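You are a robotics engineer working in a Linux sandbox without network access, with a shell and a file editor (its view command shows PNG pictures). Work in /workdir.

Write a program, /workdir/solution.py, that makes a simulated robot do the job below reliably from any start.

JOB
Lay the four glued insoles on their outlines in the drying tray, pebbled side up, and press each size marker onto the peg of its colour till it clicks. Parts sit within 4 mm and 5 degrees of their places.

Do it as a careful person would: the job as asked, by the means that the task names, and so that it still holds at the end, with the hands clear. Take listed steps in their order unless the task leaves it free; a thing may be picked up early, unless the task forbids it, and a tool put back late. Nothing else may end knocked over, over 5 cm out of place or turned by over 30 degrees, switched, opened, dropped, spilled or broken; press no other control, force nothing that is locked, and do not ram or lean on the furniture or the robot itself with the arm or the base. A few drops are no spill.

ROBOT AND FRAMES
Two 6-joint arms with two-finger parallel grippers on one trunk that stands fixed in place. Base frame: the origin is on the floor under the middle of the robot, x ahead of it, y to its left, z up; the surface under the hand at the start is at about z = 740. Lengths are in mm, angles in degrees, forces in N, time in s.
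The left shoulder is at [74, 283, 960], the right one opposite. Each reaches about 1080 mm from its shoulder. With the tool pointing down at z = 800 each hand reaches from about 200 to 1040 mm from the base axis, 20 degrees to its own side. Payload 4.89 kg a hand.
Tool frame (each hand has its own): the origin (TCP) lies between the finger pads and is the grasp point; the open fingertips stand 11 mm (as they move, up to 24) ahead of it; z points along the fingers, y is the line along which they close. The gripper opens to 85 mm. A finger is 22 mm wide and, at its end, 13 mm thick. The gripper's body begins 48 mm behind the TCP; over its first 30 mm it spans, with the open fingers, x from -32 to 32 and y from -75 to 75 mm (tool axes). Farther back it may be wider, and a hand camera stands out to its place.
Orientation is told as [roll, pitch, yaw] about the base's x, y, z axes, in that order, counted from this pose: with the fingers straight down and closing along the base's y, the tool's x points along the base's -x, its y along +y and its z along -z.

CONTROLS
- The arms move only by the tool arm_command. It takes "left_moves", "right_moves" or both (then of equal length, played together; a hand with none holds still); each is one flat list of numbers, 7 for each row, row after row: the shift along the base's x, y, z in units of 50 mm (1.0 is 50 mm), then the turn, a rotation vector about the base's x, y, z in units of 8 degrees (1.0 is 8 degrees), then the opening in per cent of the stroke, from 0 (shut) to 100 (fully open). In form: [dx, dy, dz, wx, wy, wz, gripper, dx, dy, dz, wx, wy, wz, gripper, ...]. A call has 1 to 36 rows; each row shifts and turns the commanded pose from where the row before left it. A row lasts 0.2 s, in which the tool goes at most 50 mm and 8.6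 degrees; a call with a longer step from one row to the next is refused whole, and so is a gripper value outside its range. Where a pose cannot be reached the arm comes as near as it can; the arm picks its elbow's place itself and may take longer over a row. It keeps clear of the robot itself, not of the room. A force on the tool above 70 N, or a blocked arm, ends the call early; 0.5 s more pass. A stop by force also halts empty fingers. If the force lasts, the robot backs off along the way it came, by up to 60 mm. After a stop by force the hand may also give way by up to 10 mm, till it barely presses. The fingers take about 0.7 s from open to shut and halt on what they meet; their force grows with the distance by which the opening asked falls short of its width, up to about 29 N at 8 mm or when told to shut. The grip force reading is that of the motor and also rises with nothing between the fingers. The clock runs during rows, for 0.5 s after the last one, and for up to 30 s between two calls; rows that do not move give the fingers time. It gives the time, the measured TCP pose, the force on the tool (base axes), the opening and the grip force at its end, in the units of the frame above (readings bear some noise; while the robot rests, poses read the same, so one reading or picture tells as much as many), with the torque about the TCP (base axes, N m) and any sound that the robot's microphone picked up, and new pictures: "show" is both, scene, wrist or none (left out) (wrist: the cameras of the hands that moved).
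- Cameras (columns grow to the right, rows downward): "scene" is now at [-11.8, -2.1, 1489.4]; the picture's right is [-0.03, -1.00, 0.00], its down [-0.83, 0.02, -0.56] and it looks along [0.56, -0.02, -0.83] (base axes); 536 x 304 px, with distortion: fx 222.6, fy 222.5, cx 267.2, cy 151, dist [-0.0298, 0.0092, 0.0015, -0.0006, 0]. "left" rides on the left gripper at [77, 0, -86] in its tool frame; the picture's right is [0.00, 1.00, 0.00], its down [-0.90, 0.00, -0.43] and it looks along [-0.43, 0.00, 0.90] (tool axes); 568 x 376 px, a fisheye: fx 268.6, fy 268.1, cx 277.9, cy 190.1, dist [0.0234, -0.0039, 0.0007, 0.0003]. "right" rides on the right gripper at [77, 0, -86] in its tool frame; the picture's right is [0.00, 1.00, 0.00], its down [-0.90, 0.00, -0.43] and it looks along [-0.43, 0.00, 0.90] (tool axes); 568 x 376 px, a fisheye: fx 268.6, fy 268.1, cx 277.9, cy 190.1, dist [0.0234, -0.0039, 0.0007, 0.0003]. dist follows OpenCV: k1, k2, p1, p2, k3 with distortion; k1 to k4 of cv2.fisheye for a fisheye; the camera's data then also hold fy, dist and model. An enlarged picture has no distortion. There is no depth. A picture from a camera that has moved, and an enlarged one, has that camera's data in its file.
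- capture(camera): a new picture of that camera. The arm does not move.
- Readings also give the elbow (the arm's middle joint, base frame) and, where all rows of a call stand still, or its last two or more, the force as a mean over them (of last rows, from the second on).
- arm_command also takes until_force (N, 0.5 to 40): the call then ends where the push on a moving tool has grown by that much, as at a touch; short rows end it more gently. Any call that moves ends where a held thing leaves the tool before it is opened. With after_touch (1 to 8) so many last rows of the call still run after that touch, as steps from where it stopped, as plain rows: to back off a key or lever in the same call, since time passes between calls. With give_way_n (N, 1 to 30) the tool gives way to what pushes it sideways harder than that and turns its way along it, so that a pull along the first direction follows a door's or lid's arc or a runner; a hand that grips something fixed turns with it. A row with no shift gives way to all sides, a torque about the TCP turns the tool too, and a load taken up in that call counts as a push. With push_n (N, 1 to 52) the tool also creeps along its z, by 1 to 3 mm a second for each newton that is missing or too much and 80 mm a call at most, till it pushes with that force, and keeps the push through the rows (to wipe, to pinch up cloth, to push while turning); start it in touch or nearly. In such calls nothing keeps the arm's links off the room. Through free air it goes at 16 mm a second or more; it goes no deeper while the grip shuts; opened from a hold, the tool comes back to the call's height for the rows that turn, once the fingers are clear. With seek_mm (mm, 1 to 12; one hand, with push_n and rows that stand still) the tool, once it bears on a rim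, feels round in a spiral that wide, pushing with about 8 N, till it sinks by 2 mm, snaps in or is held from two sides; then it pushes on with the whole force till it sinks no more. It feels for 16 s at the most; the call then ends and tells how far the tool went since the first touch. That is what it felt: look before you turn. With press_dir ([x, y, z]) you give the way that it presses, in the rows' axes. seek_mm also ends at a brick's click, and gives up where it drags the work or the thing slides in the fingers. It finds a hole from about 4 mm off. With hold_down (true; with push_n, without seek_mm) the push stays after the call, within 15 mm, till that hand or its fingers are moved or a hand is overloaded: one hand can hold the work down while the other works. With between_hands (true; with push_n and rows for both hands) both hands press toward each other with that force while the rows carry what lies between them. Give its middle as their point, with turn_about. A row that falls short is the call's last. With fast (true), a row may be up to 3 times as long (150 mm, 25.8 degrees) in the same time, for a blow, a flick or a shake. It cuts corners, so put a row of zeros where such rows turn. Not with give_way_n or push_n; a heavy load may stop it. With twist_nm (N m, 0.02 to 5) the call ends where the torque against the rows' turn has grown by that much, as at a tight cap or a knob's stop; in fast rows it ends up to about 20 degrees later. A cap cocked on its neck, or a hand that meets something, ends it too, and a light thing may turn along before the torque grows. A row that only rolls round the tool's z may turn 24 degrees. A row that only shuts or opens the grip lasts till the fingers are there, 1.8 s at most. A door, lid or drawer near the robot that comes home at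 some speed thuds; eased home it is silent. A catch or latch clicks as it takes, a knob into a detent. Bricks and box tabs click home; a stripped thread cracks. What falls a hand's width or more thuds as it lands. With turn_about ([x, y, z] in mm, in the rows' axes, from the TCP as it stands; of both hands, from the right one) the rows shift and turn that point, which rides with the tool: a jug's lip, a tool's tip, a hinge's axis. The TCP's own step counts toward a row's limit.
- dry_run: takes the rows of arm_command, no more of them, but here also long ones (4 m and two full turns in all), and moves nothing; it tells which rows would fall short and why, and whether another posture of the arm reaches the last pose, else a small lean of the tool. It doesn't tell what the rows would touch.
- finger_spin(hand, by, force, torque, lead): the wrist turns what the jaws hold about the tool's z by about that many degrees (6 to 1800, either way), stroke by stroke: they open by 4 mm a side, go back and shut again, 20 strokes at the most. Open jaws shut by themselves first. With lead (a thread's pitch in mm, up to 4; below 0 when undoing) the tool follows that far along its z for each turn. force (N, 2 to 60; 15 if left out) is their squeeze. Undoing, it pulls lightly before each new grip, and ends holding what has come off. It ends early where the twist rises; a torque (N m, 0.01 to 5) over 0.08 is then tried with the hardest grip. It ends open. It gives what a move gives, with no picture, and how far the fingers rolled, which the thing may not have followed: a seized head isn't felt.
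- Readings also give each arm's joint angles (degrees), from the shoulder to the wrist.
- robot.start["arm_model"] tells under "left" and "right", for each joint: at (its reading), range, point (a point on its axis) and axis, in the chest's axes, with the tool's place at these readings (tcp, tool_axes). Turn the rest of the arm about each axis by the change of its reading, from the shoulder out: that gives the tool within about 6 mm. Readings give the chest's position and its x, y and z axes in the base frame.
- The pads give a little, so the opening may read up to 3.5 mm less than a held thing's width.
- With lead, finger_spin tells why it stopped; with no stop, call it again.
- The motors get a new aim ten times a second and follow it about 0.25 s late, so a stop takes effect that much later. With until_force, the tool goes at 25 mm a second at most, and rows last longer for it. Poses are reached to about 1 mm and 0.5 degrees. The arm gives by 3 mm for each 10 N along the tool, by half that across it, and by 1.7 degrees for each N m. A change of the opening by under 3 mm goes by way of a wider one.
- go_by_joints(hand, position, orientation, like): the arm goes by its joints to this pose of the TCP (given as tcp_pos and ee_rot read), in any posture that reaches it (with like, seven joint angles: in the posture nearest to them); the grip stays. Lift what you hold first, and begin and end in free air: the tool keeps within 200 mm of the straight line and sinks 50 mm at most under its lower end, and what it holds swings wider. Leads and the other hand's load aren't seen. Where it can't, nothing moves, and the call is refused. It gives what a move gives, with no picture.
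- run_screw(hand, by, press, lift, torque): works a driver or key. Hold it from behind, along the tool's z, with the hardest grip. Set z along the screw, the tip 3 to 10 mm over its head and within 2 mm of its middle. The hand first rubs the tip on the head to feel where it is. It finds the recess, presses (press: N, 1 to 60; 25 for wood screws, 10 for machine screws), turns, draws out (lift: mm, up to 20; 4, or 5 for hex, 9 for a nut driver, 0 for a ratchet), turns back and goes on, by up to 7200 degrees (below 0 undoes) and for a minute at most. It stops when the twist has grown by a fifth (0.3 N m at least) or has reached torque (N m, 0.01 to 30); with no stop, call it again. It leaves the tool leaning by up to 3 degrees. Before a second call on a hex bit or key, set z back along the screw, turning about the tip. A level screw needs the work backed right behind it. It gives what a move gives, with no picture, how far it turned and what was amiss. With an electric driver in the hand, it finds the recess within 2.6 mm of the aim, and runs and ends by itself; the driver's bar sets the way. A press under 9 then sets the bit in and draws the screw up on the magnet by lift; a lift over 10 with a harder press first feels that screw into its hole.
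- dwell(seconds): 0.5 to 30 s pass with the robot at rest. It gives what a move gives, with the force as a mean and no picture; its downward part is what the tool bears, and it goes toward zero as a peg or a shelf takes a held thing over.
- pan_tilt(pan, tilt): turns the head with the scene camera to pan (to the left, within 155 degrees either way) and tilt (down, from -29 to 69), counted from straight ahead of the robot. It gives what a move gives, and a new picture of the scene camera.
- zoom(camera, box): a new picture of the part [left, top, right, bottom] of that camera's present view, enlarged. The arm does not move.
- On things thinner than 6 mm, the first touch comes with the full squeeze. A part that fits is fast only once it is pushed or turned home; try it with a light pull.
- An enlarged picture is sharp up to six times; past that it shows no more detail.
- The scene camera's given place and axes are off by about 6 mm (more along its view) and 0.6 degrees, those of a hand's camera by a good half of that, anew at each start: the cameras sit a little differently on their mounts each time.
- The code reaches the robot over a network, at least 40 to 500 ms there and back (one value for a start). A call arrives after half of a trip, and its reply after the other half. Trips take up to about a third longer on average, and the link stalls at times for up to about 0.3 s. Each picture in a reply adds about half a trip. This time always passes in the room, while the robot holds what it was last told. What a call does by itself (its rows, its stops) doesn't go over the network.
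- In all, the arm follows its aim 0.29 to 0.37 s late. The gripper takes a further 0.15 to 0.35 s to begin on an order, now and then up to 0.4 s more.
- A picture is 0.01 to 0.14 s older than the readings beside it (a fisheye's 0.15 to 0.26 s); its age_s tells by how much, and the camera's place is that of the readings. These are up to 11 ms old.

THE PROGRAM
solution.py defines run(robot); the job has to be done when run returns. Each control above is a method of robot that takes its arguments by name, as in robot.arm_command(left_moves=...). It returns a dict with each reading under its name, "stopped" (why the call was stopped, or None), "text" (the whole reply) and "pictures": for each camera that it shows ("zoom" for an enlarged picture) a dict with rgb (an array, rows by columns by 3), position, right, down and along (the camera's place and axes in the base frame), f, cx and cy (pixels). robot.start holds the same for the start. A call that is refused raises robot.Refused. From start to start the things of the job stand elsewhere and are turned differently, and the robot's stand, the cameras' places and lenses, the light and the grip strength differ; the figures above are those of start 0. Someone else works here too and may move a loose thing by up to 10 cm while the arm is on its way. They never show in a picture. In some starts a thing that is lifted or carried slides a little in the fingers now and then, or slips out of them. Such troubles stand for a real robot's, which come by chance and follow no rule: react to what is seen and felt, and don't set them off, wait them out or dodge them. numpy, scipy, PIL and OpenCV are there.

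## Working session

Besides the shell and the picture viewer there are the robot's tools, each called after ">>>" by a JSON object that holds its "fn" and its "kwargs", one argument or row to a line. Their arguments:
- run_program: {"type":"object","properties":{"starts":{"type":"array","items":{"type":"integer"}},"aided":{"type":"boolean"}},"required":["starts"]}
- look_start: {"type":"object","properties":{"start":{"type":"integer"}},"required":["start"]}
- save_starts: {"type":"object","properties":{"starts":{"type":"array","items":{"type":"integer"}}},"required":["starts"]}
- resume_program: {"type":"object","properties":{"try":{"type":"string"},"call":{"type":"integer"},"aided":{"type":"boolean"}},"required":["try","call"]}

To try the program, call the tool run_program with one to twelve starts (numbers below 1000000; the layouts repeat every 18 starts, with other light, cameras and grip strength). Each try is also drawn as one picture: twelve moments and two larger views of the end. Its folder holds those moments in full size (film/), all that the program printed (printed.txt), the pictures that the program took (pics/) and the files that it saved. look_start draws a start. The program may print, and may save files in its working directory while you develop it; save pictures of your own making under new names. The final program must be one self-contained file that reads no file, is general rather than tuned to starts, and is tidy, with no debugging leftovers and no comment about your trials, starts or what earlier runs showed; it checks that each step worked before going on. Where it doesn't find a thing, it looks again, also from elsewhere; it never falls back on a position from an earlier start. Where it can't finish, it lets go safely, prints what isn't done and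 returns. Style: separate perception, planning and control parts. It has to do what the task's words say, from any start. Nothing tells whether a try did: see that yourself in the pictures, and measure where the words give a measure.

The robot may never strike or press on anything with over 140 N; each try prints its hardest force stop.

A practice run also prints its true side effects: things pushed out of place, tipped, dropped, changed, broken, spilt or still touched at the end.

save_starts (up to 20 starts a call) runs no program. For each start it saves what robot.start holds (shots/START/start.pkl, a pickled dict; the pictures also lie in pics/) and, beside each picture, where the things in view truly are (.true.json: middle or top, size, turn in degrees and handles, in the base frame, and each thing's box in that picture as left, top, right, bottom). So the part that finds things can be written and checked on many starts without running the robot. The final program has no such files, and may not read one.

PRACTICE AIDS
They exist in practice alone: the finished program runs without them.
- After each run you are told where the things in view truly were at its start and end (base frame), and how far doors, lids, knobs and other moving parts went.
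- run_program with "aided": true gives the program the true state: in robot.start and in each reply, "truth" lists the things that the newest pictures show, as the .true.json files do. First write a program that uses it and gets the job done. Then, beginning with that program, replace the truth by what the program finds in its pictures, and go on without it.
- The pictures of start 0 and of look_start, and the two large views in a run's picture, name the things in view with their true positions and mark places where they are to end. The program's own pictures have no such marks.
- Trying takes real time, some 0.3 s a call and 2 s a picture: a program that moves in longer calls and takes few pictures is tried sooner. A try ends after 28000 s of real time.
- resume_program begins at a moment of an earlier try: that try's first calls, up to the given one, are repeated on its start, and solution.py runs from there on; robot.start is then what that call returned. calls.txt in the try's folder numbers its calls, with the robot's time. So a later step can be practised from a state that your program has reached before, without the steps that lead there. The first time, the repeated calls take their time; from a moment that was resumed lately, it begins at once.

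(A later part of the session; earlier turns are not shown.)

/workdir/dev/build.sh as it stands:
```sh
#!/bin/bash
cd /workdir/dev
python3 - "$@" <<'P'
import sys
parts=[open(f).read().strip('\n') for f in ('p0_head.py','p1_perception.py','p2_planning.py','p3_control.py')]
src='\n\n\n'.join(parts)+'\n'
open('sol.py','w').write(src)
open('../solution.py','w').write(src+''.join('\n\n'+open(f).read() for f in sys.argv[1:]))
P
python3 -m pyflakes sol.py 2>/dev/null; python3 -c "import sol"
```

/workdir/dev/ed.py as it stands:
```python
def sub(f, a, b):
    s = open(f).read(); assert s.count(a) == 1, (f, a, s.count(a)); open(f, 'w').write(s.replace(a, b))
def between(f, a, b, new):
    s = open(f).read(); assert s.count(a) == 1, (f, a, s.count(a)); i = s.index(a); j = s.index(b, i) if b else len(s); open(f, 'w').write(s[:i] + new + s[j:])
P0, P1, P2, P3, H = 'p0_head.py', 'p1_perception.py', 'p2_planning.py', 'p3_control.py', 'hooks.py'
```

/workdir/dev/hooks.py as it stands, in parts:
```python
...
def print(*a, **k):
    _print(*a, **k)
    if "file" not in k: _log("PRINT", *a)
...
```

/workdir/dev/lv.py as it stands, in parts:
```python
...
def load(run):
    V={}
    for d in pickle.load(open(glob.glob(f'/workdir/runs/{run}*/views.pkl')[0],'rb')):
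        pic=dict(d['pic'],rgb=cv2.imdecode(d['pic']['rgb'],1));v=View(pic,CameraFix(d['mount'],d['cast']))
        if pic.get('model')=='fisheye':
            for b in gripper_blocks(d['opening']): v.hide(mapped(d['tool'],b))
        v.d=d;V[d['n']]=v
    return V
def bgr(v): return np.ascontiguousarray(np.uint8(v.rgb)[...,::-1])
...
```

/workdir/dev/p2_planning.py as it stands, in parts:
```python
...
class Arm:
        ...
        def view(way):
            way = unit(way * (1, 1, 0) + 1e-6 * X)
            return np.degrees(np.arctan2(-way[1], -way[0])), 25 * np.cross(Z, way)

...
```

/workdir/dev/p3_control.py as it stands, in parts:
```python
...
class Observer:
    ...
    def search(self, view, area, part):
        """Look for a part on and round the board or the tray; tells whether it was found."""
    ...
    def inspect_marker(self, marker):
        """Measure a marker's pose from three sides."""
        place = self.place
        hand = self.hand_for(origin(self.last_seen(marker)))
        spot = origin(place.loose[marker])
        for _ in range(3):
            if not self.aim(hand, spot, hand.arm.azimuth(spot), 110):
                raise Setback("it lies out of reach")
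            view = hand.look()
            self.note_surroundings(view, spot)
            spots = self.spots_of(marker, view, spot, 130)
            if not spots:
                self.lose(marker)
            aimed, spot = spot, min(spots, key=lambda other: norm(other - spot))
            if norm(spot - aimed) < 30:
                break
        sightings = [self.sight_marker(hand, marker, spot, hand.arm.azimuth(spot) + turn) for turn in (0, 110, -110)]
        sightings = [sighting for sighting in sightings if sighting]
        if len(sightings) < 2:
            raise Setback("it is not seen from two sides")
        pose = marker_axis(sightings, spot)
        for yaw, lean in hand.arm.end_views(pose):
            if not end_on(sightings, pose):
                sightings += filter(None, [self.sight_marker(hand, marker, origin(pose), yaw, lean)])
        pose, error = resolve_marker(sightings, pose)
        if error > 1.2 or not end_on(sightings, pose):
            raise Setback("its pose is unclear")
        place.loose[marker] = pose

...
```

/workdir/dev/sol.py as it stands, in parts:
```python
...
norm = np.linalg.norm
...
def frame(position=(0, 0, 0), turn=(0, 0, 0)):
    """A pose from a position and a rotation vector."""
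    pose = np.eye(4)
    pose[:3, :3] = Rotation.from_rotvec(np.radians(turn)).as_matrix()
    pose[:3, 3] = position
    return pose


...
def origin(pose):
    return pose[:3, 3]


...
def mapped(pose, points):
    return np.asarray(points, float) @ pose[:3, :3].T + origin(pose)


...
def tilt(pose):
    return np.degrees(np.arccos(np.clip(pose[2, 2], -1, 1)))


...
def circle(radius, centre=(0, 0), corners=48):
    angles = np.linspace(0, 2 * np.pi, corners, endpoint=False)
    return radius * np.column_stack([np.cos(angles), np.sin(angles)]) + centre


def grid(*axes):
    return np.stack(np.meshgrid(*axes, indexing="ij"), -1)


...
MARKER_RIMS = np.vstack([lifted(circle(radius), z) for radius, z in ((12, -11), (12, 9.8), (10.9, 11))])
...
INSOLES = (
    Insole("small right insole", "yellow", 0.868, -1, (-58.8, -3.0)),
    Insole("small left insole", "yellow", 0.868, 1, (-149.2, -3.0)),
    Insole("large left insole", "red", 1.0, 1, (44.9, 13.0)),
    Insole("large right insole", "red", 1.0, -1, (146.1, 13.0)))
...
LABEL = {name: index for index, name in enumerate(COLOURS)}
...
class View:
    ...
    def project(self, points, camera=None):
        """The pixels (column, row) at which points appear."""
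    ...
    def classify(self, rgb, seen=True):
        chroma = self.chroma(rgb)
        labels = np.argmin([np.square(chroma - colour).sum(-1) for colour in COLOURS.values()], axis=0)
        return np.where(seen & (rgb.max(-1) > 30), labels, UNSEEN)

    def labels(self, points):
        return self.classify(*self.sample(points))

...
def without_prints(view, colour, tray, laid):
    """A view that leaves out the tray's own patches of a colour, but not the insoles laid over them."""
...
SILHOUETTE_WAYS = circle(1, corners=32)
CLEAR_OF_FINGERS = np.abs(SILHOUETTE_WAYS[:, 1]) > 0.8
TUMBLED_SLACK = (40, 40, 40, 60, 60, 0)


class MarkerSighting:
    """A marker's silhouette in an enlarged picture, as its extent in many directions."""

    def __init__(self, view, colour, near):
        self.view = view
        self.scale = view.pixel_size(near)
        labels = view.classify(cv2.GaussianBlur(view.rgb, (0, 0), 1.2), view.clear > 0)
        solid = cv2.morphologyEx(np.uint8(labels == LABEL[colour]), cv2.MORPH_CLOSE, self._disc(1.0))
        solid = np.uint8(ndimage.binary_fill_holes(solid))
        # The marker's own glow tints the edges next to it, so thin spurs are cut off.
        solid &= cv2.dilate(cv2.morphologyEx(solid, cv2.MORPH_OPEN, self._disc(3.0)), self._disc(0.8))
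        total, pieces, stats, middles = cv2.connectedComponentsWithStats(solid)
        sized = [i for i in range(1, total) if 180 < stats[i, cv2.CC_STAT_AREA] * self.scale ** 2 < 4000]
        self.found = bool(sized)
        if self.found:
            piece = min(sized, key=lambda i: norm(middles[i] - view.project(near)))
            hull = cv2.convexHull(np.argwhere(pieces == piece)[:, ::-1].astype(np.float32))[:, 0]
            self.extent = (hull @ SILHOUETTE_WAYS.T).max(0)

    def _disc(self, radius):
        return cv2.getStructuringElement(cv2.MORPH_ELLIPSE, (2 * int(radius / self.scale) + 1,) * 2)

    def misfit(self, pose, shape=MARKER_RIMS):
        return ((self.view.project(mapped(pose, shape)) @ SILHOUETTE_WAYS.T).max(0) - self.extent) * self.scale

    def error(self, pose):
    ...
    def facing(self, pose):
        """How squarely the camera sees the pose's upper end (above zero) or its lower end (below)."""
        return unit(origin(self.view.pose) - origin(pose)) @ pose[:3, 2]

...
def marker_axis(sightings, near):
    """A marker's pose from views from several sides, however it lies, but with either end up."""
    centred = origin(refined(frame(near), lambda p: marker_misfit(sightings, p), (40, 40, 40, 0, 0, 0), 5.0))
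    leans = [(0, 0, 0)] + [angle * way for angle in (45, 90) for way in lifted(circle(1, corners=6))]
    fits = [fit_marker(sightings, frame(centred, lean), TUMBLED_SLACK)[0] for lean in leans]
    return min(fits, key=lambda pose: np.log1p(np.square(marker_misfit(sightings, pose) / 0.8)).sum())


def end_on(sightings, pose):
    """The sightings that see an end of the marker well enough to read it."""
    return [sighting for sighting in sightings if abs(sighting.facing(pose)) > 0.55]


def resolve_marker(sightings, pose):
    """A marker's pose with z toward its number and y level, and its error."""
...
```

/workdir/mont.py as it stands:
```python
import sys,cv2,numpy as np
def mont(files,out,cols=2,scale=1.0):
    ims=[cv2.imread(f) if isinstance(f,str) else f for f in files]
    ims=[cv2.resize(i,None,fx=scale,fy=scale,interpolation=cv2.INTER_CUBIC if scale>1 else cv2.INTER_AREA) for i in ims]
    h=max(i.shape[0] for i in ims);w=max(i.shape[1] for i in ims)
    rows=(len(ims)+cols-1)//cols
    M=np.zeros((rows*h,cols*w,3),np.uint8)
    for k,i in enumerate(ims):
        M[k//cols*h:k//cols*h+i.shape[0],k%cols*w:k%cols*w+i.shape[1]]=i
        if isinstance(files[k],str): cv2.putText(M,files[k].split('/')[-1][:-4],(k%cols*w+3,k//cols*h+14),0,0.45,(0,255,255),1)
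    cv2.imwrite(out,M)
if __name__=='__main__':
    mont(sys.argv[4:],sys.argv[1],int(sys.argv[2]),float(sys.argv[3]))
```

>>> {"fn": "run_program", "kwargs": {
  "starts": [126,128,130,133,135,140],
  "aided": true
}}

```text
start 126: the program ran to its end; ended at 1492 s after 681 calls; force stops 0; side effects: none; picture: runs/023_start126/film.png
truly, at the start (base frame, mm): drying tray middle [538.0, -197.0, 753.0], turned -89.0 degrees; small left insole middle [527.0, 284.0, 764.0], turned -92.0 degrees; small right insole middle [535.0, 80.0, 764.0], turned -91.0 degrees; large left insole middle [531.0, 182.0, 764.0], turned -88.0 degrees; large right insole middle [531.0, 390.0, 764.0], turned -89.0 degrees; size marker middle [339.0, 93.0, 751.0], turned -127.0 degrees; size marker middle [382.0, 275.0, 759.0], turned 70.0 degrees; sample label middle [683.0, 605.0, 815.0], turned -90.0 degrees; drying tray leaflet middle [835.0, 9.0, 873.0], turned -83.0 degrees; insole board middle [515.0, 235.0, 750.0], turned -90.0 degrees; label feeder middle [721.0, 604.0, 777.0], turned -90.0 degrees; orange-banded insole pair middle [582.0, 619.0, 749.0], turned -178.0 degrees; green-banded insole pair middle [488.0, 620.0, 749.0], turned 178.0 degrees; yellow-banded insole pair middle [394.0, 619.0, 749.0], turned -177.0 degrees
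truly, at the end (base frame, mm): drying tray middle [538.0, -198.0, 753.0], turned -89.0 degrees; small left insole middle [534.0, -49.0, 757.0], turned -89.0 degrees; small right insole middle [535.0, -138.0, 757.0], turned -90.0 degrees; large left insole middle [553.0, -242.0, 757.0], turned -89.0 degrees; large right insole middle [554.0, -342.0, 757.0], turned -89.0 degrees; size marker middle [412.0, -96.0, 763.0], turned -175.0 degrees; size marker middle [415.0, -295.0, 763.0], turned -84.0 degrees; yellow-banded insole pair middle [394.0, 619.0, 749.0], turned -177.0 degrees; green-banded insole pair middle [488.0, 620.0, 749.0], turned 178.0 degrees; yellow duster middle [500.0, -574.0, 754.0]; orange-banded insole pair middle [582.0, 619.0, 749.0], turned -178.0 degrees; sample label middle [683.0, 605.0, 815.0], turned -90.0 degrees; sample box right inner wall middle [490.0, 803.0, 741.0], turned to 0.0 degrees (shut 90.0, open 0.0); green buffing cloth middle [665.0, -582.0, 762.0]; try-on sock middle [549.0, -805.0, 743.0]; sample box right wall top middle [490.0, 842.0, 741.0], turned to 0.0 degrees (shut 90.0, open 0.0)
truly, parts that move: sample box right inner wall turns from 90 (shut) to 0 (open) degrees: 0 at the start, 0 to 0 on the way, 0 at the end; sample box right wall top turns from 90 (shut) to 0 (open) degrees: 0 at the start, 0 to 0 on the way, 0 at the end; sample box right outer wall turns from 90 (shut) to 0 (open) degrees: -0 at the start, -0 to -0 on the way, -0 at the end
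red marker: DROPPED at -207
red marker: DROPPED at -230
red marker: DROPPED at -232
yellow marker: DROPPED at -124
yellow marker: DROPPED at -86
yellow marker: DROPPED at -98
All insoles and markers are in their places.
calls 681 real 1964 sim 1491.6 {'arm_command': [369, 1220.2], 'pan_tilt': [7, 14.9], 'zoom': [88, 202.3], 'dry_run': [138, 131.6], 'capture': [79, 185.8]} cpu 171

start 128: the program ran to its end; ended at 1810 s after 834 calls; force stops 0; side effects: none; picture: runs/023_start128/film.png
truly, at the start (base frame, mm): drying tray middle [587.0, -344.0, 753.0], turned -90.0 degrees; small left insole middle [577.0, 134.0, 764.0], turned -92.0 degrees; small right insole middle [585.0, -70.0, 764.0], turned -91.0 degrees; large left insole middle [581.0, 32.0, 764.0], turned -88.0 degrees; large right insole middle [581.0, 240.0, 764.0], turned -89.0 degrees; size marker middle [404.0, 1.0, 751.0], turned 95.0 degrees; size marker middle [421.0, 261.0, 759.0], turned 107.0 degrees; insole board middle [565.0, 85.0, 750.0], turned -90.0 degrees; green-banded insole pair middle [538.0, 470.0, 749.0], turned 178.0 degrees; sample label middle [733.0, 455.0, 815.0], turned -90.0 degrees; yellow-banded insole pair middle [444.0, 469.0, 749.0], turned -177.0 degrees; orange-banded insole pair middle [632.0, 469.0, 749.0], turned -178.0 degrees; label feeder middle [771.0, 454.0, 777.0], turned -90.0 degrees; drying tray leaflet middle [868.0, -118.0, 873.0], turned -94.0 degrees
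truly, at the end (base frame, mm): drying tray middle [586.0, -344.0, 753.0], turned -90.0 degrees; small left insole middle [583.0, -195.0, 757.0], turned -90.0 degrees; small right insole middle [584.0, -284.0, 757.0], turned -90.0 degrees; large left insole middle [599.0, -390.0, 757.0], turned -90.0 degrees; large right insole middle [599.0, -490.0, 757.0], turned -90.0 degrees; size marker middle [461.0, -240.0, 763.0], turned 170.0 degrees; size marker middle [461.0, -440.0, 763.0], turned -131.0 degrees; sample box right inner wall middle [540.0, 653.0, 741.0], turned to 0.0 degrees (shut 90.0, open 0.0); sample box right front ear middle [448.0, 747.0, 741.0], turned to -0.0 degrees (shut 90.0, open 0.0); sample box right wall top middle [540.0, 692.0, 741.0], turned to 0.0 degrees (shut 90.0, open 0.0); yellow duster middle [550.0, -724.0, 754.0]; yellow-banded insole pair middle [444.0, 469.0, 749.0], turned -177.0 degrees; sample box right outer wall middle [540.0, 732.0, 741.0], turned to -0.0 degrees (shut 90.0, open 0.0); green-banded insole pair middle [538.0, 470.0, 749.0], turned 178.0 degrees; sample box right back ear middle [631.0, 747.0, 741.0], turned to 0.0 degrees (shut 90.0, open 0.0); orange-banded insole pair middle [632.0, 469.0, 749.0], turned -178.0 degrees
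truly, parts that move: sample box right inner wall turns from 90 (shut) to 0 (open) degrees: 0 at the start, 0 to 0 on the way, 0 at the end; sample box right front ear turns from 90 (shut) to 0 (open) degrees: -0 at the start, -0 to -0 on the way, -0 at the end; sample box right wall top turns from 90 (shut) to 0 (open) degrees: 0 at the start, 0 to 0 on the way, 0 at the end; sample box right outer wall turns from 90 (shut) to 0 (open) degrees: -0 at the start, -0 to -0 on the way, -0 at the end; sample box right back ear turns from 90 (shut) to 0 (open) degrees: 0 at the start, 0 to 0 on the way, 0 at the end
red marker: DROPPED at -223
red marker: DROPPED at 127
red marker: DROPPED at -236
yellow marker: DROPPED at -116
yellow marker: DROPPED at -114
yellow marker: its pose is unclear
yellow marker: its pose is unclear
yellow marker: its pose is unclear
yellow marker: DROPPED at -239
All insoles and markers are in their places.
calls 834 real 2415 sim 1809.5 {'arm_command': [439, 1448.9], 'pan_tilt': [10, 25.1], 'zoom': [114, 271.0], 'dry_run': [172, 167.5], 'capture': [99, 228.9]} cpu 227

start 130: the program ran to its end; ended at 1292 s after 652 calls; force stops 0; side effects: none; picture: runs/023_start130/film.png
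truly, at the start (base frame, mm): drying tray middle [412.0, -258.0, 753.0], turned -90.0 degrees; small left insole middle [427.0, 234.0, 764.0], turned -92.0 degrees; small right insole middle [435.0, 30.0, 764.0], turned -91.0 degrees; large left insole middle [431.0, 132.0, 764.0], turned -88.0 degrees; large right insole middle [431.0, 340.0, 764.0], turned -89.0 degrees; size marker middle [237.0, 139.0, 751.0], turned -90.0 degrees; size marker middle [272.0, 35.0, 759.0], turned 127.0 degrees; insole board middle [415.0, 185.0, 750.0], turned -90.0 degrees; drying tray leaflet middle [755.0, -80.0, 873.0], turned -94.0 degrees; sample label middle [583.0, 555.0, 815.0], turned -90.0 degrees; green buffing cloth middle [565.0, -632.0, 762.0]; label feeder middle [621.0, 554.0, 777.0], turned -90.0 degrees; yellow duster middle [400.0, -624.0, 754.0]
truly, at the end (base frame, mm): drying tray middle [412.0, -258.0, 753.0], turned -90.0 degrees; small left insole middle [409.0, -110.0, 757.0], turned -90.0 degrees; small right insole middle [409.0, -199.0, 757.0], turned -90.0 degrees; large left insole middle [425.0, -304.0, 757.0], turned -90.0 degrees; large right insole middle [424.0, -405.0, 757.0], turned -90.0 degrees; size marker middle [237.0, 139.0, 751.0], turned -90.0 degrees; size marker middle [283.0, -334.0, 760.0], turned 108.0 degrees; sample label middle [583.0, 555.0, 815.0], turned -90.0 degrees; yellow duster middle [400.0, -624.0, 754.0]; green-banded insole pair middle [388.0, 570.0, 749.0], turned 178.0 degrees; orange-banded insole pair middle [482.0, 569.0, 749.0], turned -178.0 degrees; green buffing cloth middle [565.0, -632.0, 762.0]; sample box right inner wall middle [390.0, 753.0, 741.0], turned to 0.0 degrees (shut 90.0, open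 0.0); yellow-banded insole pair middle [294.0, 569.0, 749.0], turned -177.0 degrees; label feeder middle [621.0, 554.0, 777.0], turned -90.0 degrees; sample box right back ear middle [481.0, 847.0, 741.0], turned to 0.0 degrees (shut 90.0, open 0.0)
truly, parts that move: sample box right inner wall turns from 90 (shut) to 0 (open) degrees: 0 at the start, 0 to 0 on the way, 0 at the end; sample box right wall top turns from 90 (shut) to 0 (open) degrees: 0 at the start, 0 to 0 on the way, 0 at the end; sample box right back ear turns from 90 (shut) to 0 (open) degrees: 0 at the start, 0 to 0 on the way, 0 at the end; sample box right front ear turns from 90 (shut) to 0 (open) degrees: -0 at the start, -0 to -0 on the way, -0 at the end; sample box right outer wall turns from 90 (shut) to 0 (open) degrees: -0 at the start, -0 to -0 on the way, -0 at the end
red marker: DROPPED at 76
red marker: its pose is unclear
red marker: its pose is unclear
red marker: its pose is unclear
red marker: its pose is unclear
red marker: its pose is unclear
red marker: its pose is unclear
red marker: its pose is unclear
red marker: its pose is unclear
red marker: its pose is unclear
red marker: its pose is unclear
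red marker: its pose is unclear
red marker: its pose is unclear
red marker: its pose is unclear
red marker: its pose is unclear
red marker: its pose is unclear
Stopped: red marker did not work.
Not done: yellow marker, red marker
calls 652 real 1949 sim 1291.5 {'arm_command': [251, 952.5], 'pan_tilt': [16, 34.0], 'zoom': [125, 298.1], 'dry_run': [151, 116.9], 'capture': [109, 242.2]} cpu 245

start 133: the program ran to its end; ended at 1305 s after 619 calls; force stops 0; side effects: none; picture: runs/023_start133/film.png
truly, at the start (base frame, mm): drying tray middle [500.0, -253.0, 753.0], turned -88.0 degrees; small left insole middle [531.0, 234.0, 764.0], turned -91.0 degrees; small right insole middle [543.0, 30.0, 764.0], turned -90.0 degrees; large left insole middle [537.0, 132.0, 764.0], turned -87.0 degrees; large right insole middle [533.0, 340.0, 764.0], turned -88.0 degrees; size marker middle [344.0, 79.0, 751.0], turned -93.0 degrees; size marker middle [409.0, 19.0, 759.0], turned -166.0 degrees; insole board middle [520.0, 185.0, 750.0], turned -89.0 degrees; green buffing cloth middle [665.0, -632.0, 762.0]; yellow duster middle [500.0, -624.0, 754.0]; drying tray leaflet middle [858.0, -74.0, 873.0], turned -84.0 degrees
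truly, at the end (base frame, mm): drying tray middle [500.0, -253.0, 753.0], turned -88.0 degrees; small left insole middle [493.0, -105.0, 757.0], turned -87.0 degrees; small right insole middle [495.0, -194.0, 757.0], turned -88.0 degrees; large left insole middle [515.0, -298.0, 757.0], turned -88.0 degrees; large right insole middle [519.0, -398.0, 757.0], turned -88.0 degrees; size marker middle [344.0, 79.0, 751.0], turned -93.0 degrees; size marker middle [377.0, -410.0, 758.0], turned -102.0 degrees; yellow duster middle [500.0, -624.0, 754.0]; yellow-banded insole pair middle [394.0, 569.0, 749.0], turned -177.0 degrees; green-banded insole pair middle [488.0, 570.0, 749.0], turned 178.0 degrees; sample box right inner wall middle [490.0, 753.0, 741.0], turned to 0.0 degrees (shut 90.0, open 0.0); orange-banded insole pair middle [582.0, 569.0, 749.0], turned -178.0 degrees; sample label middle [683.0, 555.0, 815.0], turned -90.0 degrees; sample box right wall top middle [490.0, 792.0, 741.0], turned to 0.0 degrees (shut 90.0, open 0.0); green buffing cloth middle [665.0, -632.0, 762.0]; sample box right outer wall middle [490.0, 832.0, 741.0], turned to -0.0 degrees (shut 90.0, open 0.0)
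truly, parts that move: sample box right inner wall turns from 90 (shut) to 0 (open) degrees: 0 at the start, 0 to 0 on the way, 0 at the end; sample box right wall top turns from 90 (shut) to 0 (open) degrees: 0 at the start, 0 to 0 on the way, 0 at the end; sample box right outer wall turns from 90 (shut) to 0 (open) degrees: -0 at the start, -0 to -0 on the way, -0 at the end; sample box right front ear turns from 90 (shut) to 0 (open) degrees: -0 at the start, -0 to -0 on the way, -0 at the end
red marker: DROPPED at -235
red marker: DROPPED at 95
red marker: DROPPED at 105
red marker: its pose is unclear
red marker: its pose is unclear
red marker: its pose is unclear
red marker: its pose is unclear
red marker: its pose is unclear
red marker: its pose is unclear
red marker: its pose is unclear
red marker: its pose is unclear
red marker: its pose is unclear
red marker: its pose is unclear
red marker: its pose is unclear
red marker: its pose is unclear
red marker: its pose is unclear
Stopped: red marker did not work.
Not done: yellow marker, red marker
calls 619 real 1808 sim 1305.3 {'arm_command': [275, 1043.4], 'pan_tilt': [16, 34.4], 'zoom': [115, 237.8], 'dry_run': [145, 121.6], 'capture': [68, 156.6]} cpu 170

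start 135: the program ran to its end; ended at 1333 s after 747 calls; force stops 0; side effects: dr mark large on the floor; picture: runs/023_start135/film.png
truly, at the start (base frame, mm): drying tray middle [617.0, -346.0, 753.0], turned -90.0 degrees; small left insole middle [627.0, 134.0, 764.0], turned -92.0 degrees; small right insole middle [635.0, -70.0, 764.0], turned -91.0 degrees; large left insole middle [631.0, 32.0, 764.0], turned -88.0 degrees; large right insole middle [631.0, 240.0, 764.0], turned -89.0 degrees; size marker middle [445.0, 264.0, 751.0], turned -114.0 degrees; size marker middle [486.0, 130.0, 759.0], turned -38.0 degrees; insole board middle [615.0, 85.0, 750.0], turned -90.0 degrees; sample label middle [783.0, 455.0, 815.0], turned -90.0 degrees; green-banded insole pair middle [588.0, 470.0, 749.0], turned 178.0 degrees; yellow-banded insole pair middle [494.0, 470.0, 749.0], turned -177.0 degrees; orange-banded insole pair middle [682.0, 470.0, 749.0], turned -178.0 degrees
truly, at the end (base frame, mm): drying tray middle [617.0, -346.0, 753.0], turned -90.0 degrees; small left insole middle [613.0, -199.0, 757.0], turned -89.0 degrees; small right insole middle [613.0, -287.0, 757.0], turned -90.0 degrees; large left insole middle [631.0, -392.0, 757.0], turned -90.0 degrees; large right insole middle [631.0, -492.0, 757.0], turned -89.0 degrees; size marker middle [445.0, 264.0, 751.0], turned -114.0 degrees; size marker middle [495.0, -76.0, 11.0], turned -160.0 degrees; sample box right front ear middle [498.0, 747.0, 741.0], turned to -0.0 degrees (shut 90.0, open 0.0); yellow-banded insole pair middle [494.0, 470.0, 749.0], turned -177.0 degrees; sample box right inner wall middle [589.0, 653.0, 741.0], turned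 to 0.0 degrees (shut 90.0, open 0.0); sample box right wall top middle [589.0, 692.0, 741.0], turned to 0.0 degrees (shut 90.0, open 0.0); yellow duster middle [601.0, -724.0, 754.0]; sample box right outer wall middle [589.0, 732.0, 741.0], turned to -0.0 degrees (shut 90.0, open 0.0); green-banded insole pair middle [588.0, 470.0, 749.0], turned 178.0 degrees; sample box front wall middle [496.0, 885.0, 741.0], turned to -0.0 degrees (shut 90.0, open 0.0); sample box right back ear middle [681.0, 747.0, 741.0], turned to 0.0 degrees (shut 90.0, open 0.0)
truly, parts that move: sample box right front ear turns from 90 (shut) to 0 (open) degrees: -0 at the start, -0 to -0 on the way, -0 at the end; sample box right inner wall turns from 90 (shut) to 0 (open) degrees: 0 at the start, 0 to 0 on the way, 0 at the end; sample box right wall top turns from 90 (shut) to 0 (open) degrees: 0 at the start, 0 to 0 on the way, 0 at the end; sample box right outer wall turns from 90 (shut) to 0 (open) degrees: -0 at the start, -0 to -0 on the way, -0 at the end; sample box front wall turns from 90 (shut) to 0 (open) degrees: -0 at the start, -0 to -0 on the way, -0 at the end; sample box right back ear turns from 90 (shut) to 0 (open) degrees: 0 at the start, 0 to 0 on the way, 0 at the end
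red marker: DROPPED at 67
red marker: DROPPED at -82
red marker: DROPPED at -231
red marker: it is not in sight
red marker: it is not in sight
red marker: it is not in sight
red marker: it is not in sight
red marker: it is not in sight
red marker: it is not in sight
red marker: it is not in sight
red marker: it is not in sight
red marker: it is not in sight
red marker: it is not in sight
red marker: it is not in sight
red marker: it is not in sight
red marker: it is not in sight
Stopped: red marker did not work.
Not done: yellow marker, red marker
calls 747 real 2011 sim 1332.9 {'arm_command': [297, 1001.0], 'pan_tilt': [16, 35.3], 'zoom': [85, 218.7], 'dry_run': [180, 131.8], 'capture': [169, 368.4]} cpu 207

start 140: the program ran to its end; ended at 2390 s after 1161 calls; force stops 0; side effects: none; picture: runs/023_start140/film.png
truly, at the start (base frame, mm): drying tray middle [531.0, -457.0, 753.0], turned 93.0 degrees; small left insole middle [527.0, 84.0, 764.0], turned -92.0 degrees; small right insole middle [535.0, -120.0, 764.0], turned -91.0 degrees; large left insole middle [531.0, -18.0, 764.0], turned -88.0 degrees; large right insole middle [531.0, 190.0, 764.0], turned -89.0 degrees; size marker middle [419.0, -196.0, 751.0], turned 15.0 degrees; size marker middle [357.0, 133.0, 755.0], turned 45.0 degrees; insole board middle [515.0, 35.0, 750.0], turned -90.0 degrees; drying tray leaflet middle [832.0, -219.0, 873.0], turned -94.0 degrees; sample label middle [683.0, 405.0, 815.0], turned -90.0 degrees; label feeder middle [721.0, 405.0, 777.0], turned -90.0 degrees
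truly, at the end (base frame, mm): drying tray middle [531.0, -457.0, 753.0], turned 93.0 degrees; small left insole middle [541.0, -605.0, 757.0], turned 93.0 degrees; small right insole middle [538.0, -515.0, 757.0], turned 93.0 degrees; large left insole middle [516.0, -412.0, 757.0], turned 93.0 degrees; large right insole middle [510.0, -311.0, 757.0], turned 93.0 degrees; size marker middle [661.0, -554.0, 763.0], turned 146.0 degrees; size marker middle [655.0, -325.0, 760.0], turned 30.0 degrees; sample box right wall top middle [489.0, 642.0, 741.0], turned to 0.0 degrees (shut 90.0, open 0.0); sample box right inner wall middle [489.0, 603.0, 741.0], turned to 0.0 degrees (shut 90.0, open 0.0); sample box right outer wall middle [489.0, 682.0, 741.0], turned to -0.0 degrees (shut 90.0, open 0.0); yellow duster middle [501.0, -774.0, 754.0]; sample box right back ear middle [581.0, 697.0, 741.0], turned to 0.0 degrees (shut 90.0, open 0.0); yellow-banded insole pair middle [394.0, 420.0, 749.0], turned -177.0 degrees; green-banded insole pair middle [488.0, 420.0, 749.0], turned 178.0 degrees; sample box middle [489.0, 835.0, 741.0], turned -90.0 degrees; orange-banded insole pair middle [582.0, 420.0, 749.0], turned -178.0 degrees
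truly, parts that move: sample box right wall top turns from 90 (shut) to 0 (open) degrees: 0 at the start, 0 to 0 on the way, 0 at the end; sample box right inner wall turns from 90 (shut) to 0 (open) degrees: 0 at the start, 0 to 0 on the way, 0 at the end; sample box right outer wall turns from 90 (shut) to 0 (open) degrees: -0 at the start, -0 to -0 on the way, -0 at the end; sample box right back ear turns from 90 (shut) to 0 (open) degrees: 0 at the start, 0 to 0 on the way, 0 at the end; sample box right lid wing turns from 90 (shut) to 0 (open) degrees: 0 at the start, 0 to 0 on the way, 0 at the end; sample box right front ear turns from 90 (shut) to 0 (open) degrees: -0 at the start, -0 to -0 on the way, -0 at the end; sample box front wall turns from 90 (shut) to 0 (open) degrees: -0 at the start, -0 to -0 on the way, -0 at the end
small right insole: a move was cut short: stopped in row 18 (right hand): the held thing left the tool; the commanded pose is now the measured one
yellow marker: DROPPED at 132
yellow marker: DROPPED at 205
yellow marker: a move was cut short: stopped in row 8 (right hand): the held thing left the tool; the commanded pose is now the measured one
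yellow marker: DROPPED at 196
yellow marker: a move was cut short: stopped in row 10 (right hand): the held thing left the tool; the commanded pose is now the measured one
red marker: a move was cut short: stopped in row 19 (right hand): the held thing left the tool; the commanded pose is now the measured one
red marker: DROPPED at 119
red marker: DROPPED at 133
red marker: its pose is unclear
red marker: its pose is unclear
red marker: its pose is unclear
red marker: its pose is unclear
red marker: its pose is unclear
red marker: its pose is unclear
red marker: its pose is unclear
red marker: its pose is unclear
red marker: its pose is unclear
red marker: its pose is unclear
red marker: its pose is unclear
red marker: its pose is unclear
red marker: its pose is unclear
Stopped: red marker did not work.
Not done: red marker
calls 1161 real 3238 sim 2389.9 {'arm_command': [547, 1876.7], 'pan_tilt': [22, 44.9], 'zoom': [205, 440.4], 'dry_run': [252, 209.4], 'capture': [135, 280.9]} cpu 339
```

```bash
cd /workdir/dev; ./build.sh; for s in 128 130 133 140; do echo == $s; grep -B12 "pose is unclear" ../runs/023_start$s/log.txt | grep " marker \[" | head -3 | cut -c1-260; done; echo; grep -A3 -B6 "DROPPED at -231" ../runs/023_start135/log.txt | cut -c1-200;  grep -A8 "DROPPED at 105" ../runs/023_start133/log.txt | cut -c1-200; grep -A22 "DROPPED at 105" ../runs/023_start133/log.txt | tail -13| cut -c1-200
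```

```text
== 128
[565|1241]  marker [558, 561, 565] (473.2 -223.4 760.1 | -64.2 t14.8) [ 0.1 -0.2  1. ] 2.8 [(0.86, 1), (0.98, 1), (0.8, 1)] true[472.0, -225.0, 760.0] y-49.0 t18 z[746.0, 774.0]
[597|1311]  marker [590, 593, 597] (473.2 -223.7 761.1 | -71.0 t17.3) [ 0.1 -0.3  1. ] 2.78 [(0.86, 1), (0.99, 1), (0.76, 1)] true[472.0, -225.0, 760.0] y-49.0 t18 z[746.0, 774.0]
[629|1382]  marker [622, 625, 629] (473.3 -223.4 760.6 | -74.3 t15.7) [ 0.1 -0.3  1. ] 2.78 [(0.88, 1), (0.98, 1), (0.78, 1)] true[472.0, -225.0, 760.0] y-49.0 t18 z[746.0, 774.0]
== 130
[189|367]  marker [182, 185, 189] (278.1 -328.0 746.8 | 76.9 t22.5) [0.1 0.4 0.9] 1.58 [(0.96, 1), (0.74, 1), (0.92, 1)] true[283.0, -334.0, 760.0] y108.0 t15 z[745.0, 774.0]
[222|434]  marker [215, 218, 222] (277.9 -328.2 746.7 | 70.9 t23.1) [0.1 0.4 0.9] 1.53 [(0.95, 1), (0.75, 1), (0.93, 0)] true[283.0, -334.0, 760.0] y108.0 t15 z[745.0, 774.0]
[255|500]  marker [248, 251, 255] (278.1 -328.0 746.8 | 77.3 t22.1) [0.1 0.4 0.9] 1.51 [(0.96, 1), (0.74, 1), (0.92, 1)] true[283.0, -334.0, 760.0] y108.0 t15 z[745.0, 774.0]
== 133
[294|581]  marker [280, 283, 287, 290, 294] (376.8 -409.9 758.6 | -12.1 t89.5) [ 1.  -0.2  0. ] 0.38 [(-0.39, 0), (0.07, 0), (0.25, 0), (-0.3, 0), (0.44, 1)] true[377.0, -410.0, 758.0] y-102.0 t90 z[744.0, 772.0]
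[321|641]  marker [307, 310, 314, 317, 321] (376.9 -409.9 758.4 | -12.1 t89.3) [ 1.  -0.2  0. ] 0.36 [(-0.39, 0), (0.08, 0), (0.25, 0), (-0.3, 0), (0.45, 1)] true[377.0, -410.0, 758.0] y-102.0 t90 z[744.0, 772.0]
[348|701]  marker [334, 337, 341, 344, 348] (376.9 -410.0 758.4 | -12.3 t89.1) [ 1.  -0.2  0. ] 0.37 [(-0.38, 0), (0.08, 0), (0.26, 0), (-0.3, 0), (0.45, 1)] true[377.0, -410.0, 758.0] y-102.0 t90 z[744.0, 772.0]
== 140
[728|1533]  marker [718, 721, 725, 728] (655.0 -325.7 760.7 | -16.9 t73.2) [ 0.9 -0.3  0.3] 0.28 [(-0.11, 0), (0.48, 1), (0.34, 1), (-0.52, 0)] true[655.0, -325.0, 760.0] y30.0 t72 z[742.0, 778.0]
[764|1604]  marker [754, 757, 761, 764] (654.9 -325.7 760.9 | -16.9 t73.0) [ 0.9 -0.3  0.3] 0.31 [(-0.11, 0), (0.48, 1), (0.34, 1), (-0.52, 0)] true[655.0, -325.0, 760.0] y30.0 t72 z[742.0, 778.0]
[800|1676]  marker [790, 793, 797, 800] (654.9 -325.7 760.9 | -16.7 t72.9) [ 0.9 -0.3  0.3] 0.27 [(-0.11, 0), (0.49, 1), (0.33, 1), (-0.52, 0)] true[655.0, -325.0, 760.0] y30.0 t72 z[742.0, 778.0]

[244|488]   feel (491.4 -266.6 781.4 | y-45.0 l-5.7,-5.7) free at [-1.  -1.  -0.4] F [-0.4 -0.1 -0.8] T [ 0.  0. -1.]
[245|490]   grip 0 24.0 31.0
[246|493]   move right (490.3 -267.6 817.3 | y-45.2 l-5.7,-5.8) err [0.1 0.9 0.1] [0. 0. 0.]
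[247|496]   move right (491.1 -113.5 820.3 | y-45.2 l-5.7,-5.8) err [-0.1 -0.1 -0.5] [0. 0. 0.]
[249|500]   move right (480.2 -122.1 815.5 | y-47.9 l16.4,-34.7) err [0.3 0.6 0.3] [-0.3  0.  -0.2]
[250|502] HEARD thud, thud
[250|502] PRINT red marker: DROPPED at -231
[251|503]   grip 32.0 32.8 0.0
[252|505]   move right (480.7 -151.7 840.0 | y-48.0 l16.4,-34.8) err [-0.6 -0.2  0.3] [ 0.2 -0.1 -0.1]
[253|511]   move right (430.1 -629.9 1050.1 | y-47.9 l-0.0,-0.0) err [-0.1 -1.4  0.4] [0.1 0.1 0.4]
[265|520] PRINT red marker: DROPPED at 105
[266|522]   grip 32.0 31.8 0.0
[267|524]   move right (385.1 -388.6 840.0 | y29.8 l-12.5,16.8) err [ 0.5 -0.2  1.3] [ 0. -0.  0.]
[268|529]   move right (429.8 -630.0 1049.9 | y-47.9 l-0.0,-0.0) err [0.6 0.3 0.3] [ 0.2 -0.1  0. ]
[269|530] furniture ['(505.0 -253.5 746.0 | -87.5 t0.0)', '(524.5 186.0 748.0 | 90.5 t0.0)'] [ 3.7 -4.4]
[270|530] search 270 yellow marker (346.5 82.0 755.0 | 0.0 t0.0)
[270|530] search 270 red marker False
[271|530] search 271 red marker (379.0 -409.5 755.0 | 0.0 t0.0)
[273|538]   move right (561.2 -232.5 876.0 | y6.0 l0.0,-0.0) err [ 0.  -0.8  1.1] [ 0.2  0.1 -0.3]
[276|542]   move right (379.0 -409.5 865.0 | y-22.9 l-0.0,-0.0) err [-0.8  1.3  0.2] [-0.1  0.  -0.1]
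[277|542]  tray 277 ('(499.6 -252.2 746.0 | -87.7 t0.0)', 157, array([86. , 76.8]))
[279|546]   move right (379.0 -411.5 840.0 | y-23.3 l-0.0,-0.0) err [-1.   0.2  0.5] [-0.1  0.   0.3]
[282|552]   move right (379.0 -411.5 840.0 | y86.7 l0.0,-0.0) err [-0.6 -0.3 -0.5] [ 0.   0.1 -0. ]
[286|563]   move right (379.0 -411.5 840.0 | y-133.3 l-0.0,0.0) err [-0.3 -0.3  0. ] [-0.1 -0.1  0.1]
[289|571]   move right (387.8 -400.7 842.4 | y-12.0 l-6.2,7.5) err [-0.3 -0.4 -0.5] [-0.   0.   0.1]
[293|581]   move right (377.4 -418.7 843.2 | y168.0 l5.9,0.5) err [ 0.2 -0.4 -1.5] [-0.1 -0.2 -0.1]
[294|581]  marker [280, 283, 287, 290, 294] (376.8 -409.9 758.6 | -12.1 t89.5) [ 1.  -0.2  0. ] 0.38 [(-0.39, 0), (0.07, 0), (0.25, 0), (-0.3, 0), (0.44, 1)] true[377.0, -410.0, 758.0] y-102.0 t90 z[7
[294|581] PRINT red marker: its pose is unclear
[295|589]   move right (429.8 -630.0 1049.9 | y-47.9 l-0.0,-0.0) err [ 0.  -0.5 -1.9] [ 0.2  0.2 -0.2]
[296|590] furniture ['(505.0 -253.5 746.0 | -87.5 t0.0)', '(524.5 186.0 748.0 | 90.5 t0.0)'] [ 3.7 -4.4]
[297|590] search 297 yellow marker (346.5 82.0 755.0 | 0.0 t0.0)
[297|590] search 297 red marker False
```

```bash
cd /workdir/dev; cat > t_v.py <<'E'
from lv import *
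ims=[]
for run,ns in (('023_start128',(558,561,565)),('023_start130',(182,185,189)),('023_start140',(718,721,728))):
    V=load(run)
    for n in ns: ims.append(cv2.resize(bgr(V[n]),None,fx=.8,fy=.8))
mont(ims,'/workdir/pics/a.png',3); print(ims[0].shape)
E
python3 t_v.py
```

```text
(454, 454, 3)
```

View /workdir/pics/a.png

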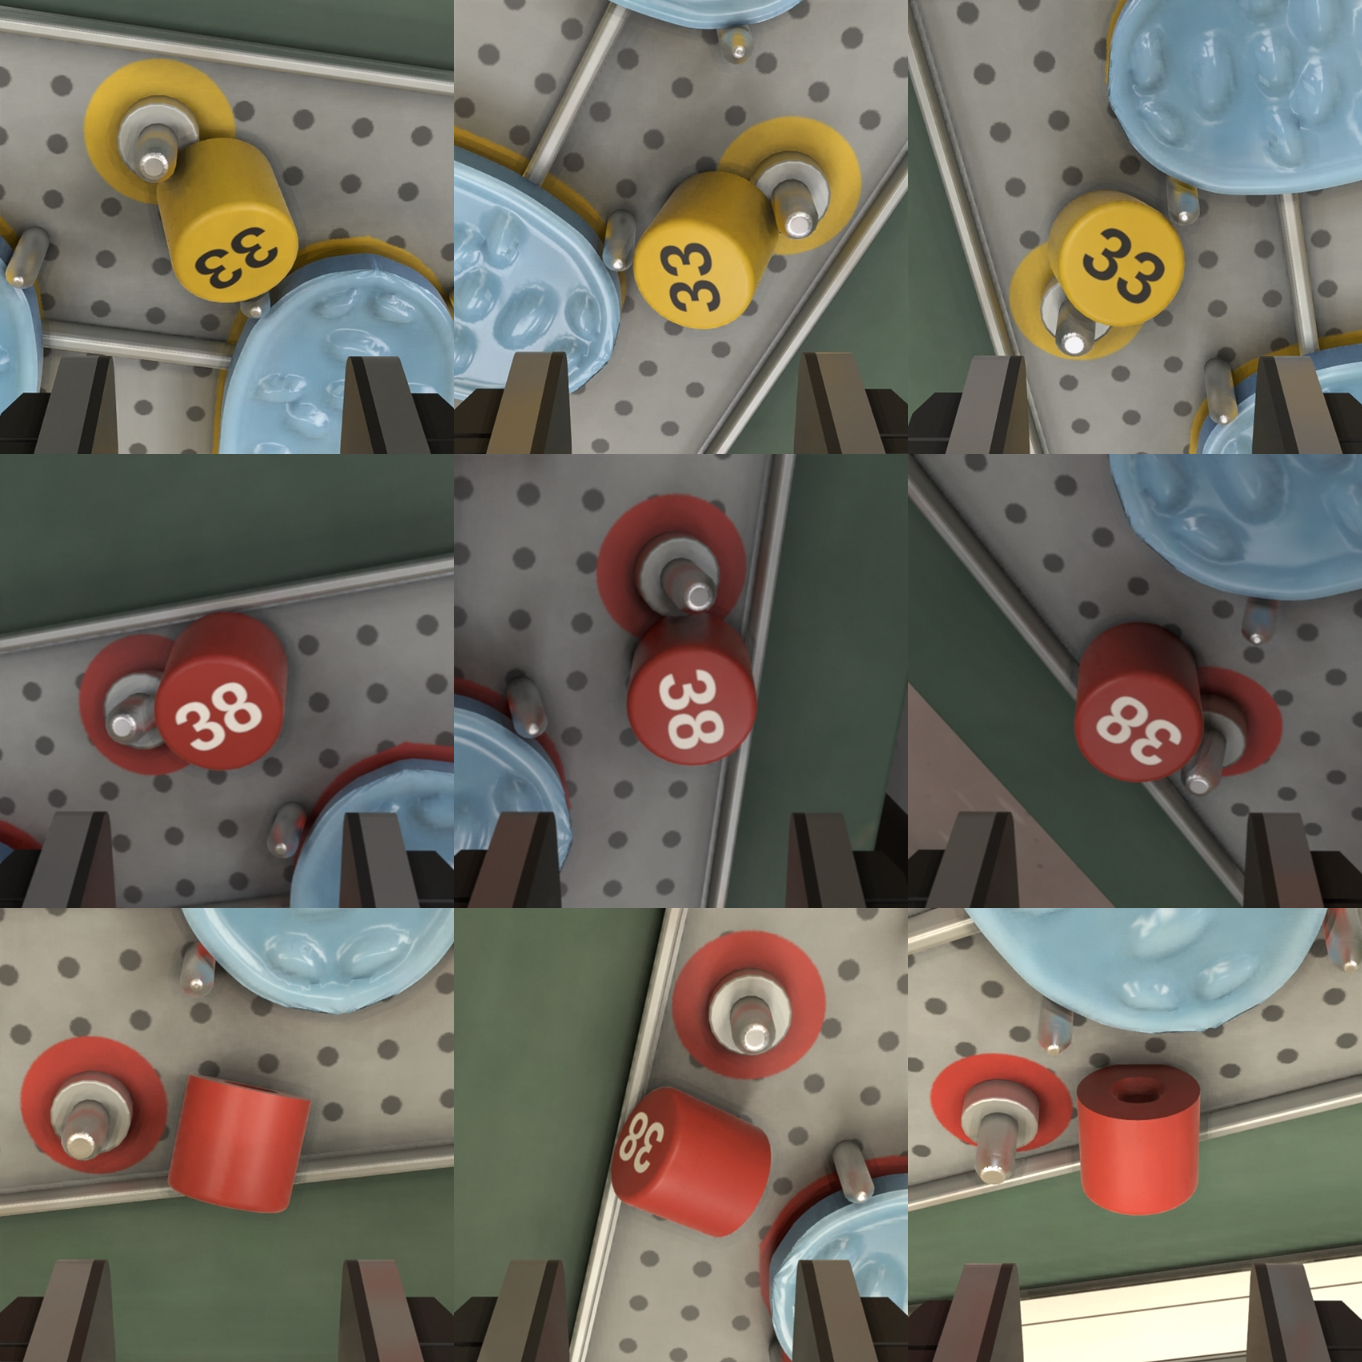

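```bash
cd /workdir/dev; cat > t_insp.py <<'E'
from lv import *
import re
runs=sys.argv[1:]; ims=[]; N=0; errs=[]
for run in runs:
    V=load(run); tray=None; seen=set()
    for line in open(glob.glob(f'/workdir/runs/{run}*/log.txt')[0]):
        m=re.search(r"tray \d+ \('\(([-\d.]+) ([-\d.]+) ([-\d.]+) \| ([-\d.]+)",line)
        if m: a=list(map(float,m.groups())); tray=frame(a[:3],a[3]*Z)
        m=re.search(r" marker \[([\d, ]+)\] \(([-\d.]+) ([-\d.]+) ([-\d.]+).*?\] ([\d.]+) \[.*true\[([-\d., ]+)\] y\S+ t(\d+)",line)
        if not m: continue
        ns=eval('['+m[1]+']'); true=np.array(eval(m[6])); tt=int(m[7])
        if tuple(true) in seen: continue
        seen.add(tuple(true))
        v=V[ns[0]]; lab=v.labels((true+grid(*[np.arange(-8,9,2.)]*3).reshape(-1,3))[None])
        colour=max(('red','yellow'),key=lambda c:(lab==LABEL[c]).sum())
        spot=true+(2,2,0); spot[2]=755
        S=[MarkerSighting(without_prints(V[n],colour,tray,INSOLES),colour,spot) for n in ns]; S=[s for s in S if s.found]
        pose,err=resolve_marker(S,marker_axis(S[:3],spot)); d=origin(pose)-true-(0,0,.7); N+=1; errs.append(norm(d))
        if norm(d)>2 or abs(tilt(pose)-tt)>6 or err>0.8 or float(m[5])>0.8:
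            print(run,ns,colour,'d',d,'tilt %.0f/%d err %.2f (was %s)'%(tilt(pose),tt,err,m[5]),[int(getattr(s,'cut',np.zeros(1)).sum()) for s in S])
            for s in S[:3]:
                im=bgr(s.view); im[s.view.clear==0]//=2; lab=s.view.classify(cv2.GaussianBlur(s.view.rgb,(0,0),1.2),s.view.clear>0)==LABEL[colour]
                im[lab&~ndimage.binary_erosion(lab,iterations=2)]=(0,255,0)
                for q in s.view.project(mapped(pose,MARKER_RIMS)): cv2.circle(im,tuple(int(x) for x in q),2,(255,0,255),-1)
                ims.append(cv2.resize(im,None,fx=.6,fy=.6))
print(N,np.percentile(errs,[50,90,100]))
if ims: mont(ims[:18],'/workdir/pics/a.png',min(6,len(ims)) if len(ims)>9 else 3)
E
cat > e_now.py <<'E'
from ed import *
sub(P1,'''    """A marker's silhouette in an enlarged picture, as its extent in many directions."""
''','''    """A marker's silhouette in an enlarged picture, as its extent in many directions.

    Where the silhouette is cut by a part of the picture that is left out, the marker may reach farther.
    """
''')
sub(P1,'''            self.extent = (hull @ SILHOUETTE_WAYS.T).max(0)
''','''            reaches = hull @ SILHOUETTE_WAYS.T
            columns, rows = hull[reaches.argmax(0)].astype(int).T
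            self.extent, self.cut = reaches.max(0), cv2.erode(view.clear, self._disc(1.5))[rows, columns] == 0
''')
sub(P1,'''        return ((self.view.project(mapped(pose, shape)) @ SILHOUETTE_WAYS.T).max(0) - self.extent) * self.scale
''','''        beyond = ((self.view.project(mapped(pose, shape)) @ SILHOUETTE_WAYS.T).max(0) - self.extent) * self.scale
        return np.where(self.cut, np.minimum(beyond, 0), beyond)
''')
sub(P1,'''def end_on(sightings, pose):
    """The sightings that see an end of the marker well enough to read it."""
    return [sighting for sighting in sightings if abs(sighting.facing(pose)) > 0.55]
''','''def end_on(sightings, pose):
    """The sightings that see an end of the marker well enough to read it, or else the one that sees it best."""
    best = max(abs(sighting.facing(pose)) for sighting in sightings)
    return [sighting for sighting in sightings if abs(sighting.facing(pose)) >= min(LEGIBLE, best)]
''')
sub(P1,'''TUMBLED_SLACK = (40, 40, 40, 60, 60, 0)
''','''TUMBLED_SLACK = (40, 40, 40, 60, 60, 0)
LEGIBLE = 0.55
''')
sub(P3,'''            if not end_on(sightings, pose):
''','''            if all(abs(sighting.facing(pose)) < LEGIBLE for sighting in sightings):
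''')
sub(P3,'''        if error > 1.2 or not end_on(sightings, pose):''','''        if error > 1.2:''')
E
python3 e_now.py; ./build.sh; export OMP_NUM_THREADS=1 OPENBLAS_NUM_THREADS=1; time python3 t_insp.py 023_start{126,128,130,133,135,140}
```

```text
023_start126 [467, 470, 474] yellow d [0.55 0.46 0.18] tilt 0/0 err 0.30 (was 0.87) [19, 3, 4]
023_start126 [515, 518, 522] yellow d [0.56 0.52 0.14] tilt 0/0 err 0.37 (was 0.83) [6, 4, 12]
023_start126 [561, 564, 568] yellow d [-0.27  0.56 -0.17] tilt 86/90 err 0.17 (was 0.92) [15, 5, 9]
023_start128 [453, 456, 460] yellow d [ 0.83 -0.26  0.29] tilt 172/180 err 0.43 (was 0.43) [6, 0, 0]
023_start128 [558, 561, 565] yellow d [ 0.75 -0.13 -0.6 ] tilt 15/18 err 0.08 (was 2.8) [17, 12]
023_start128 [715, 718, 722] yellow d [ 0.25 -0.2   0.76] tilt 180/180 err 0.48 (was 0.83) [10, 0, 7]
023_start130 [182, 185, 189] red d [ 0.45 -0.    0.14] tilt 15/15 err 0.22 (was 1.58) [5, 11, 4]
60 [0.62 0.88 0.97]
real	1m59.835s
user	1m46.937s
sys	0m7.349s
```

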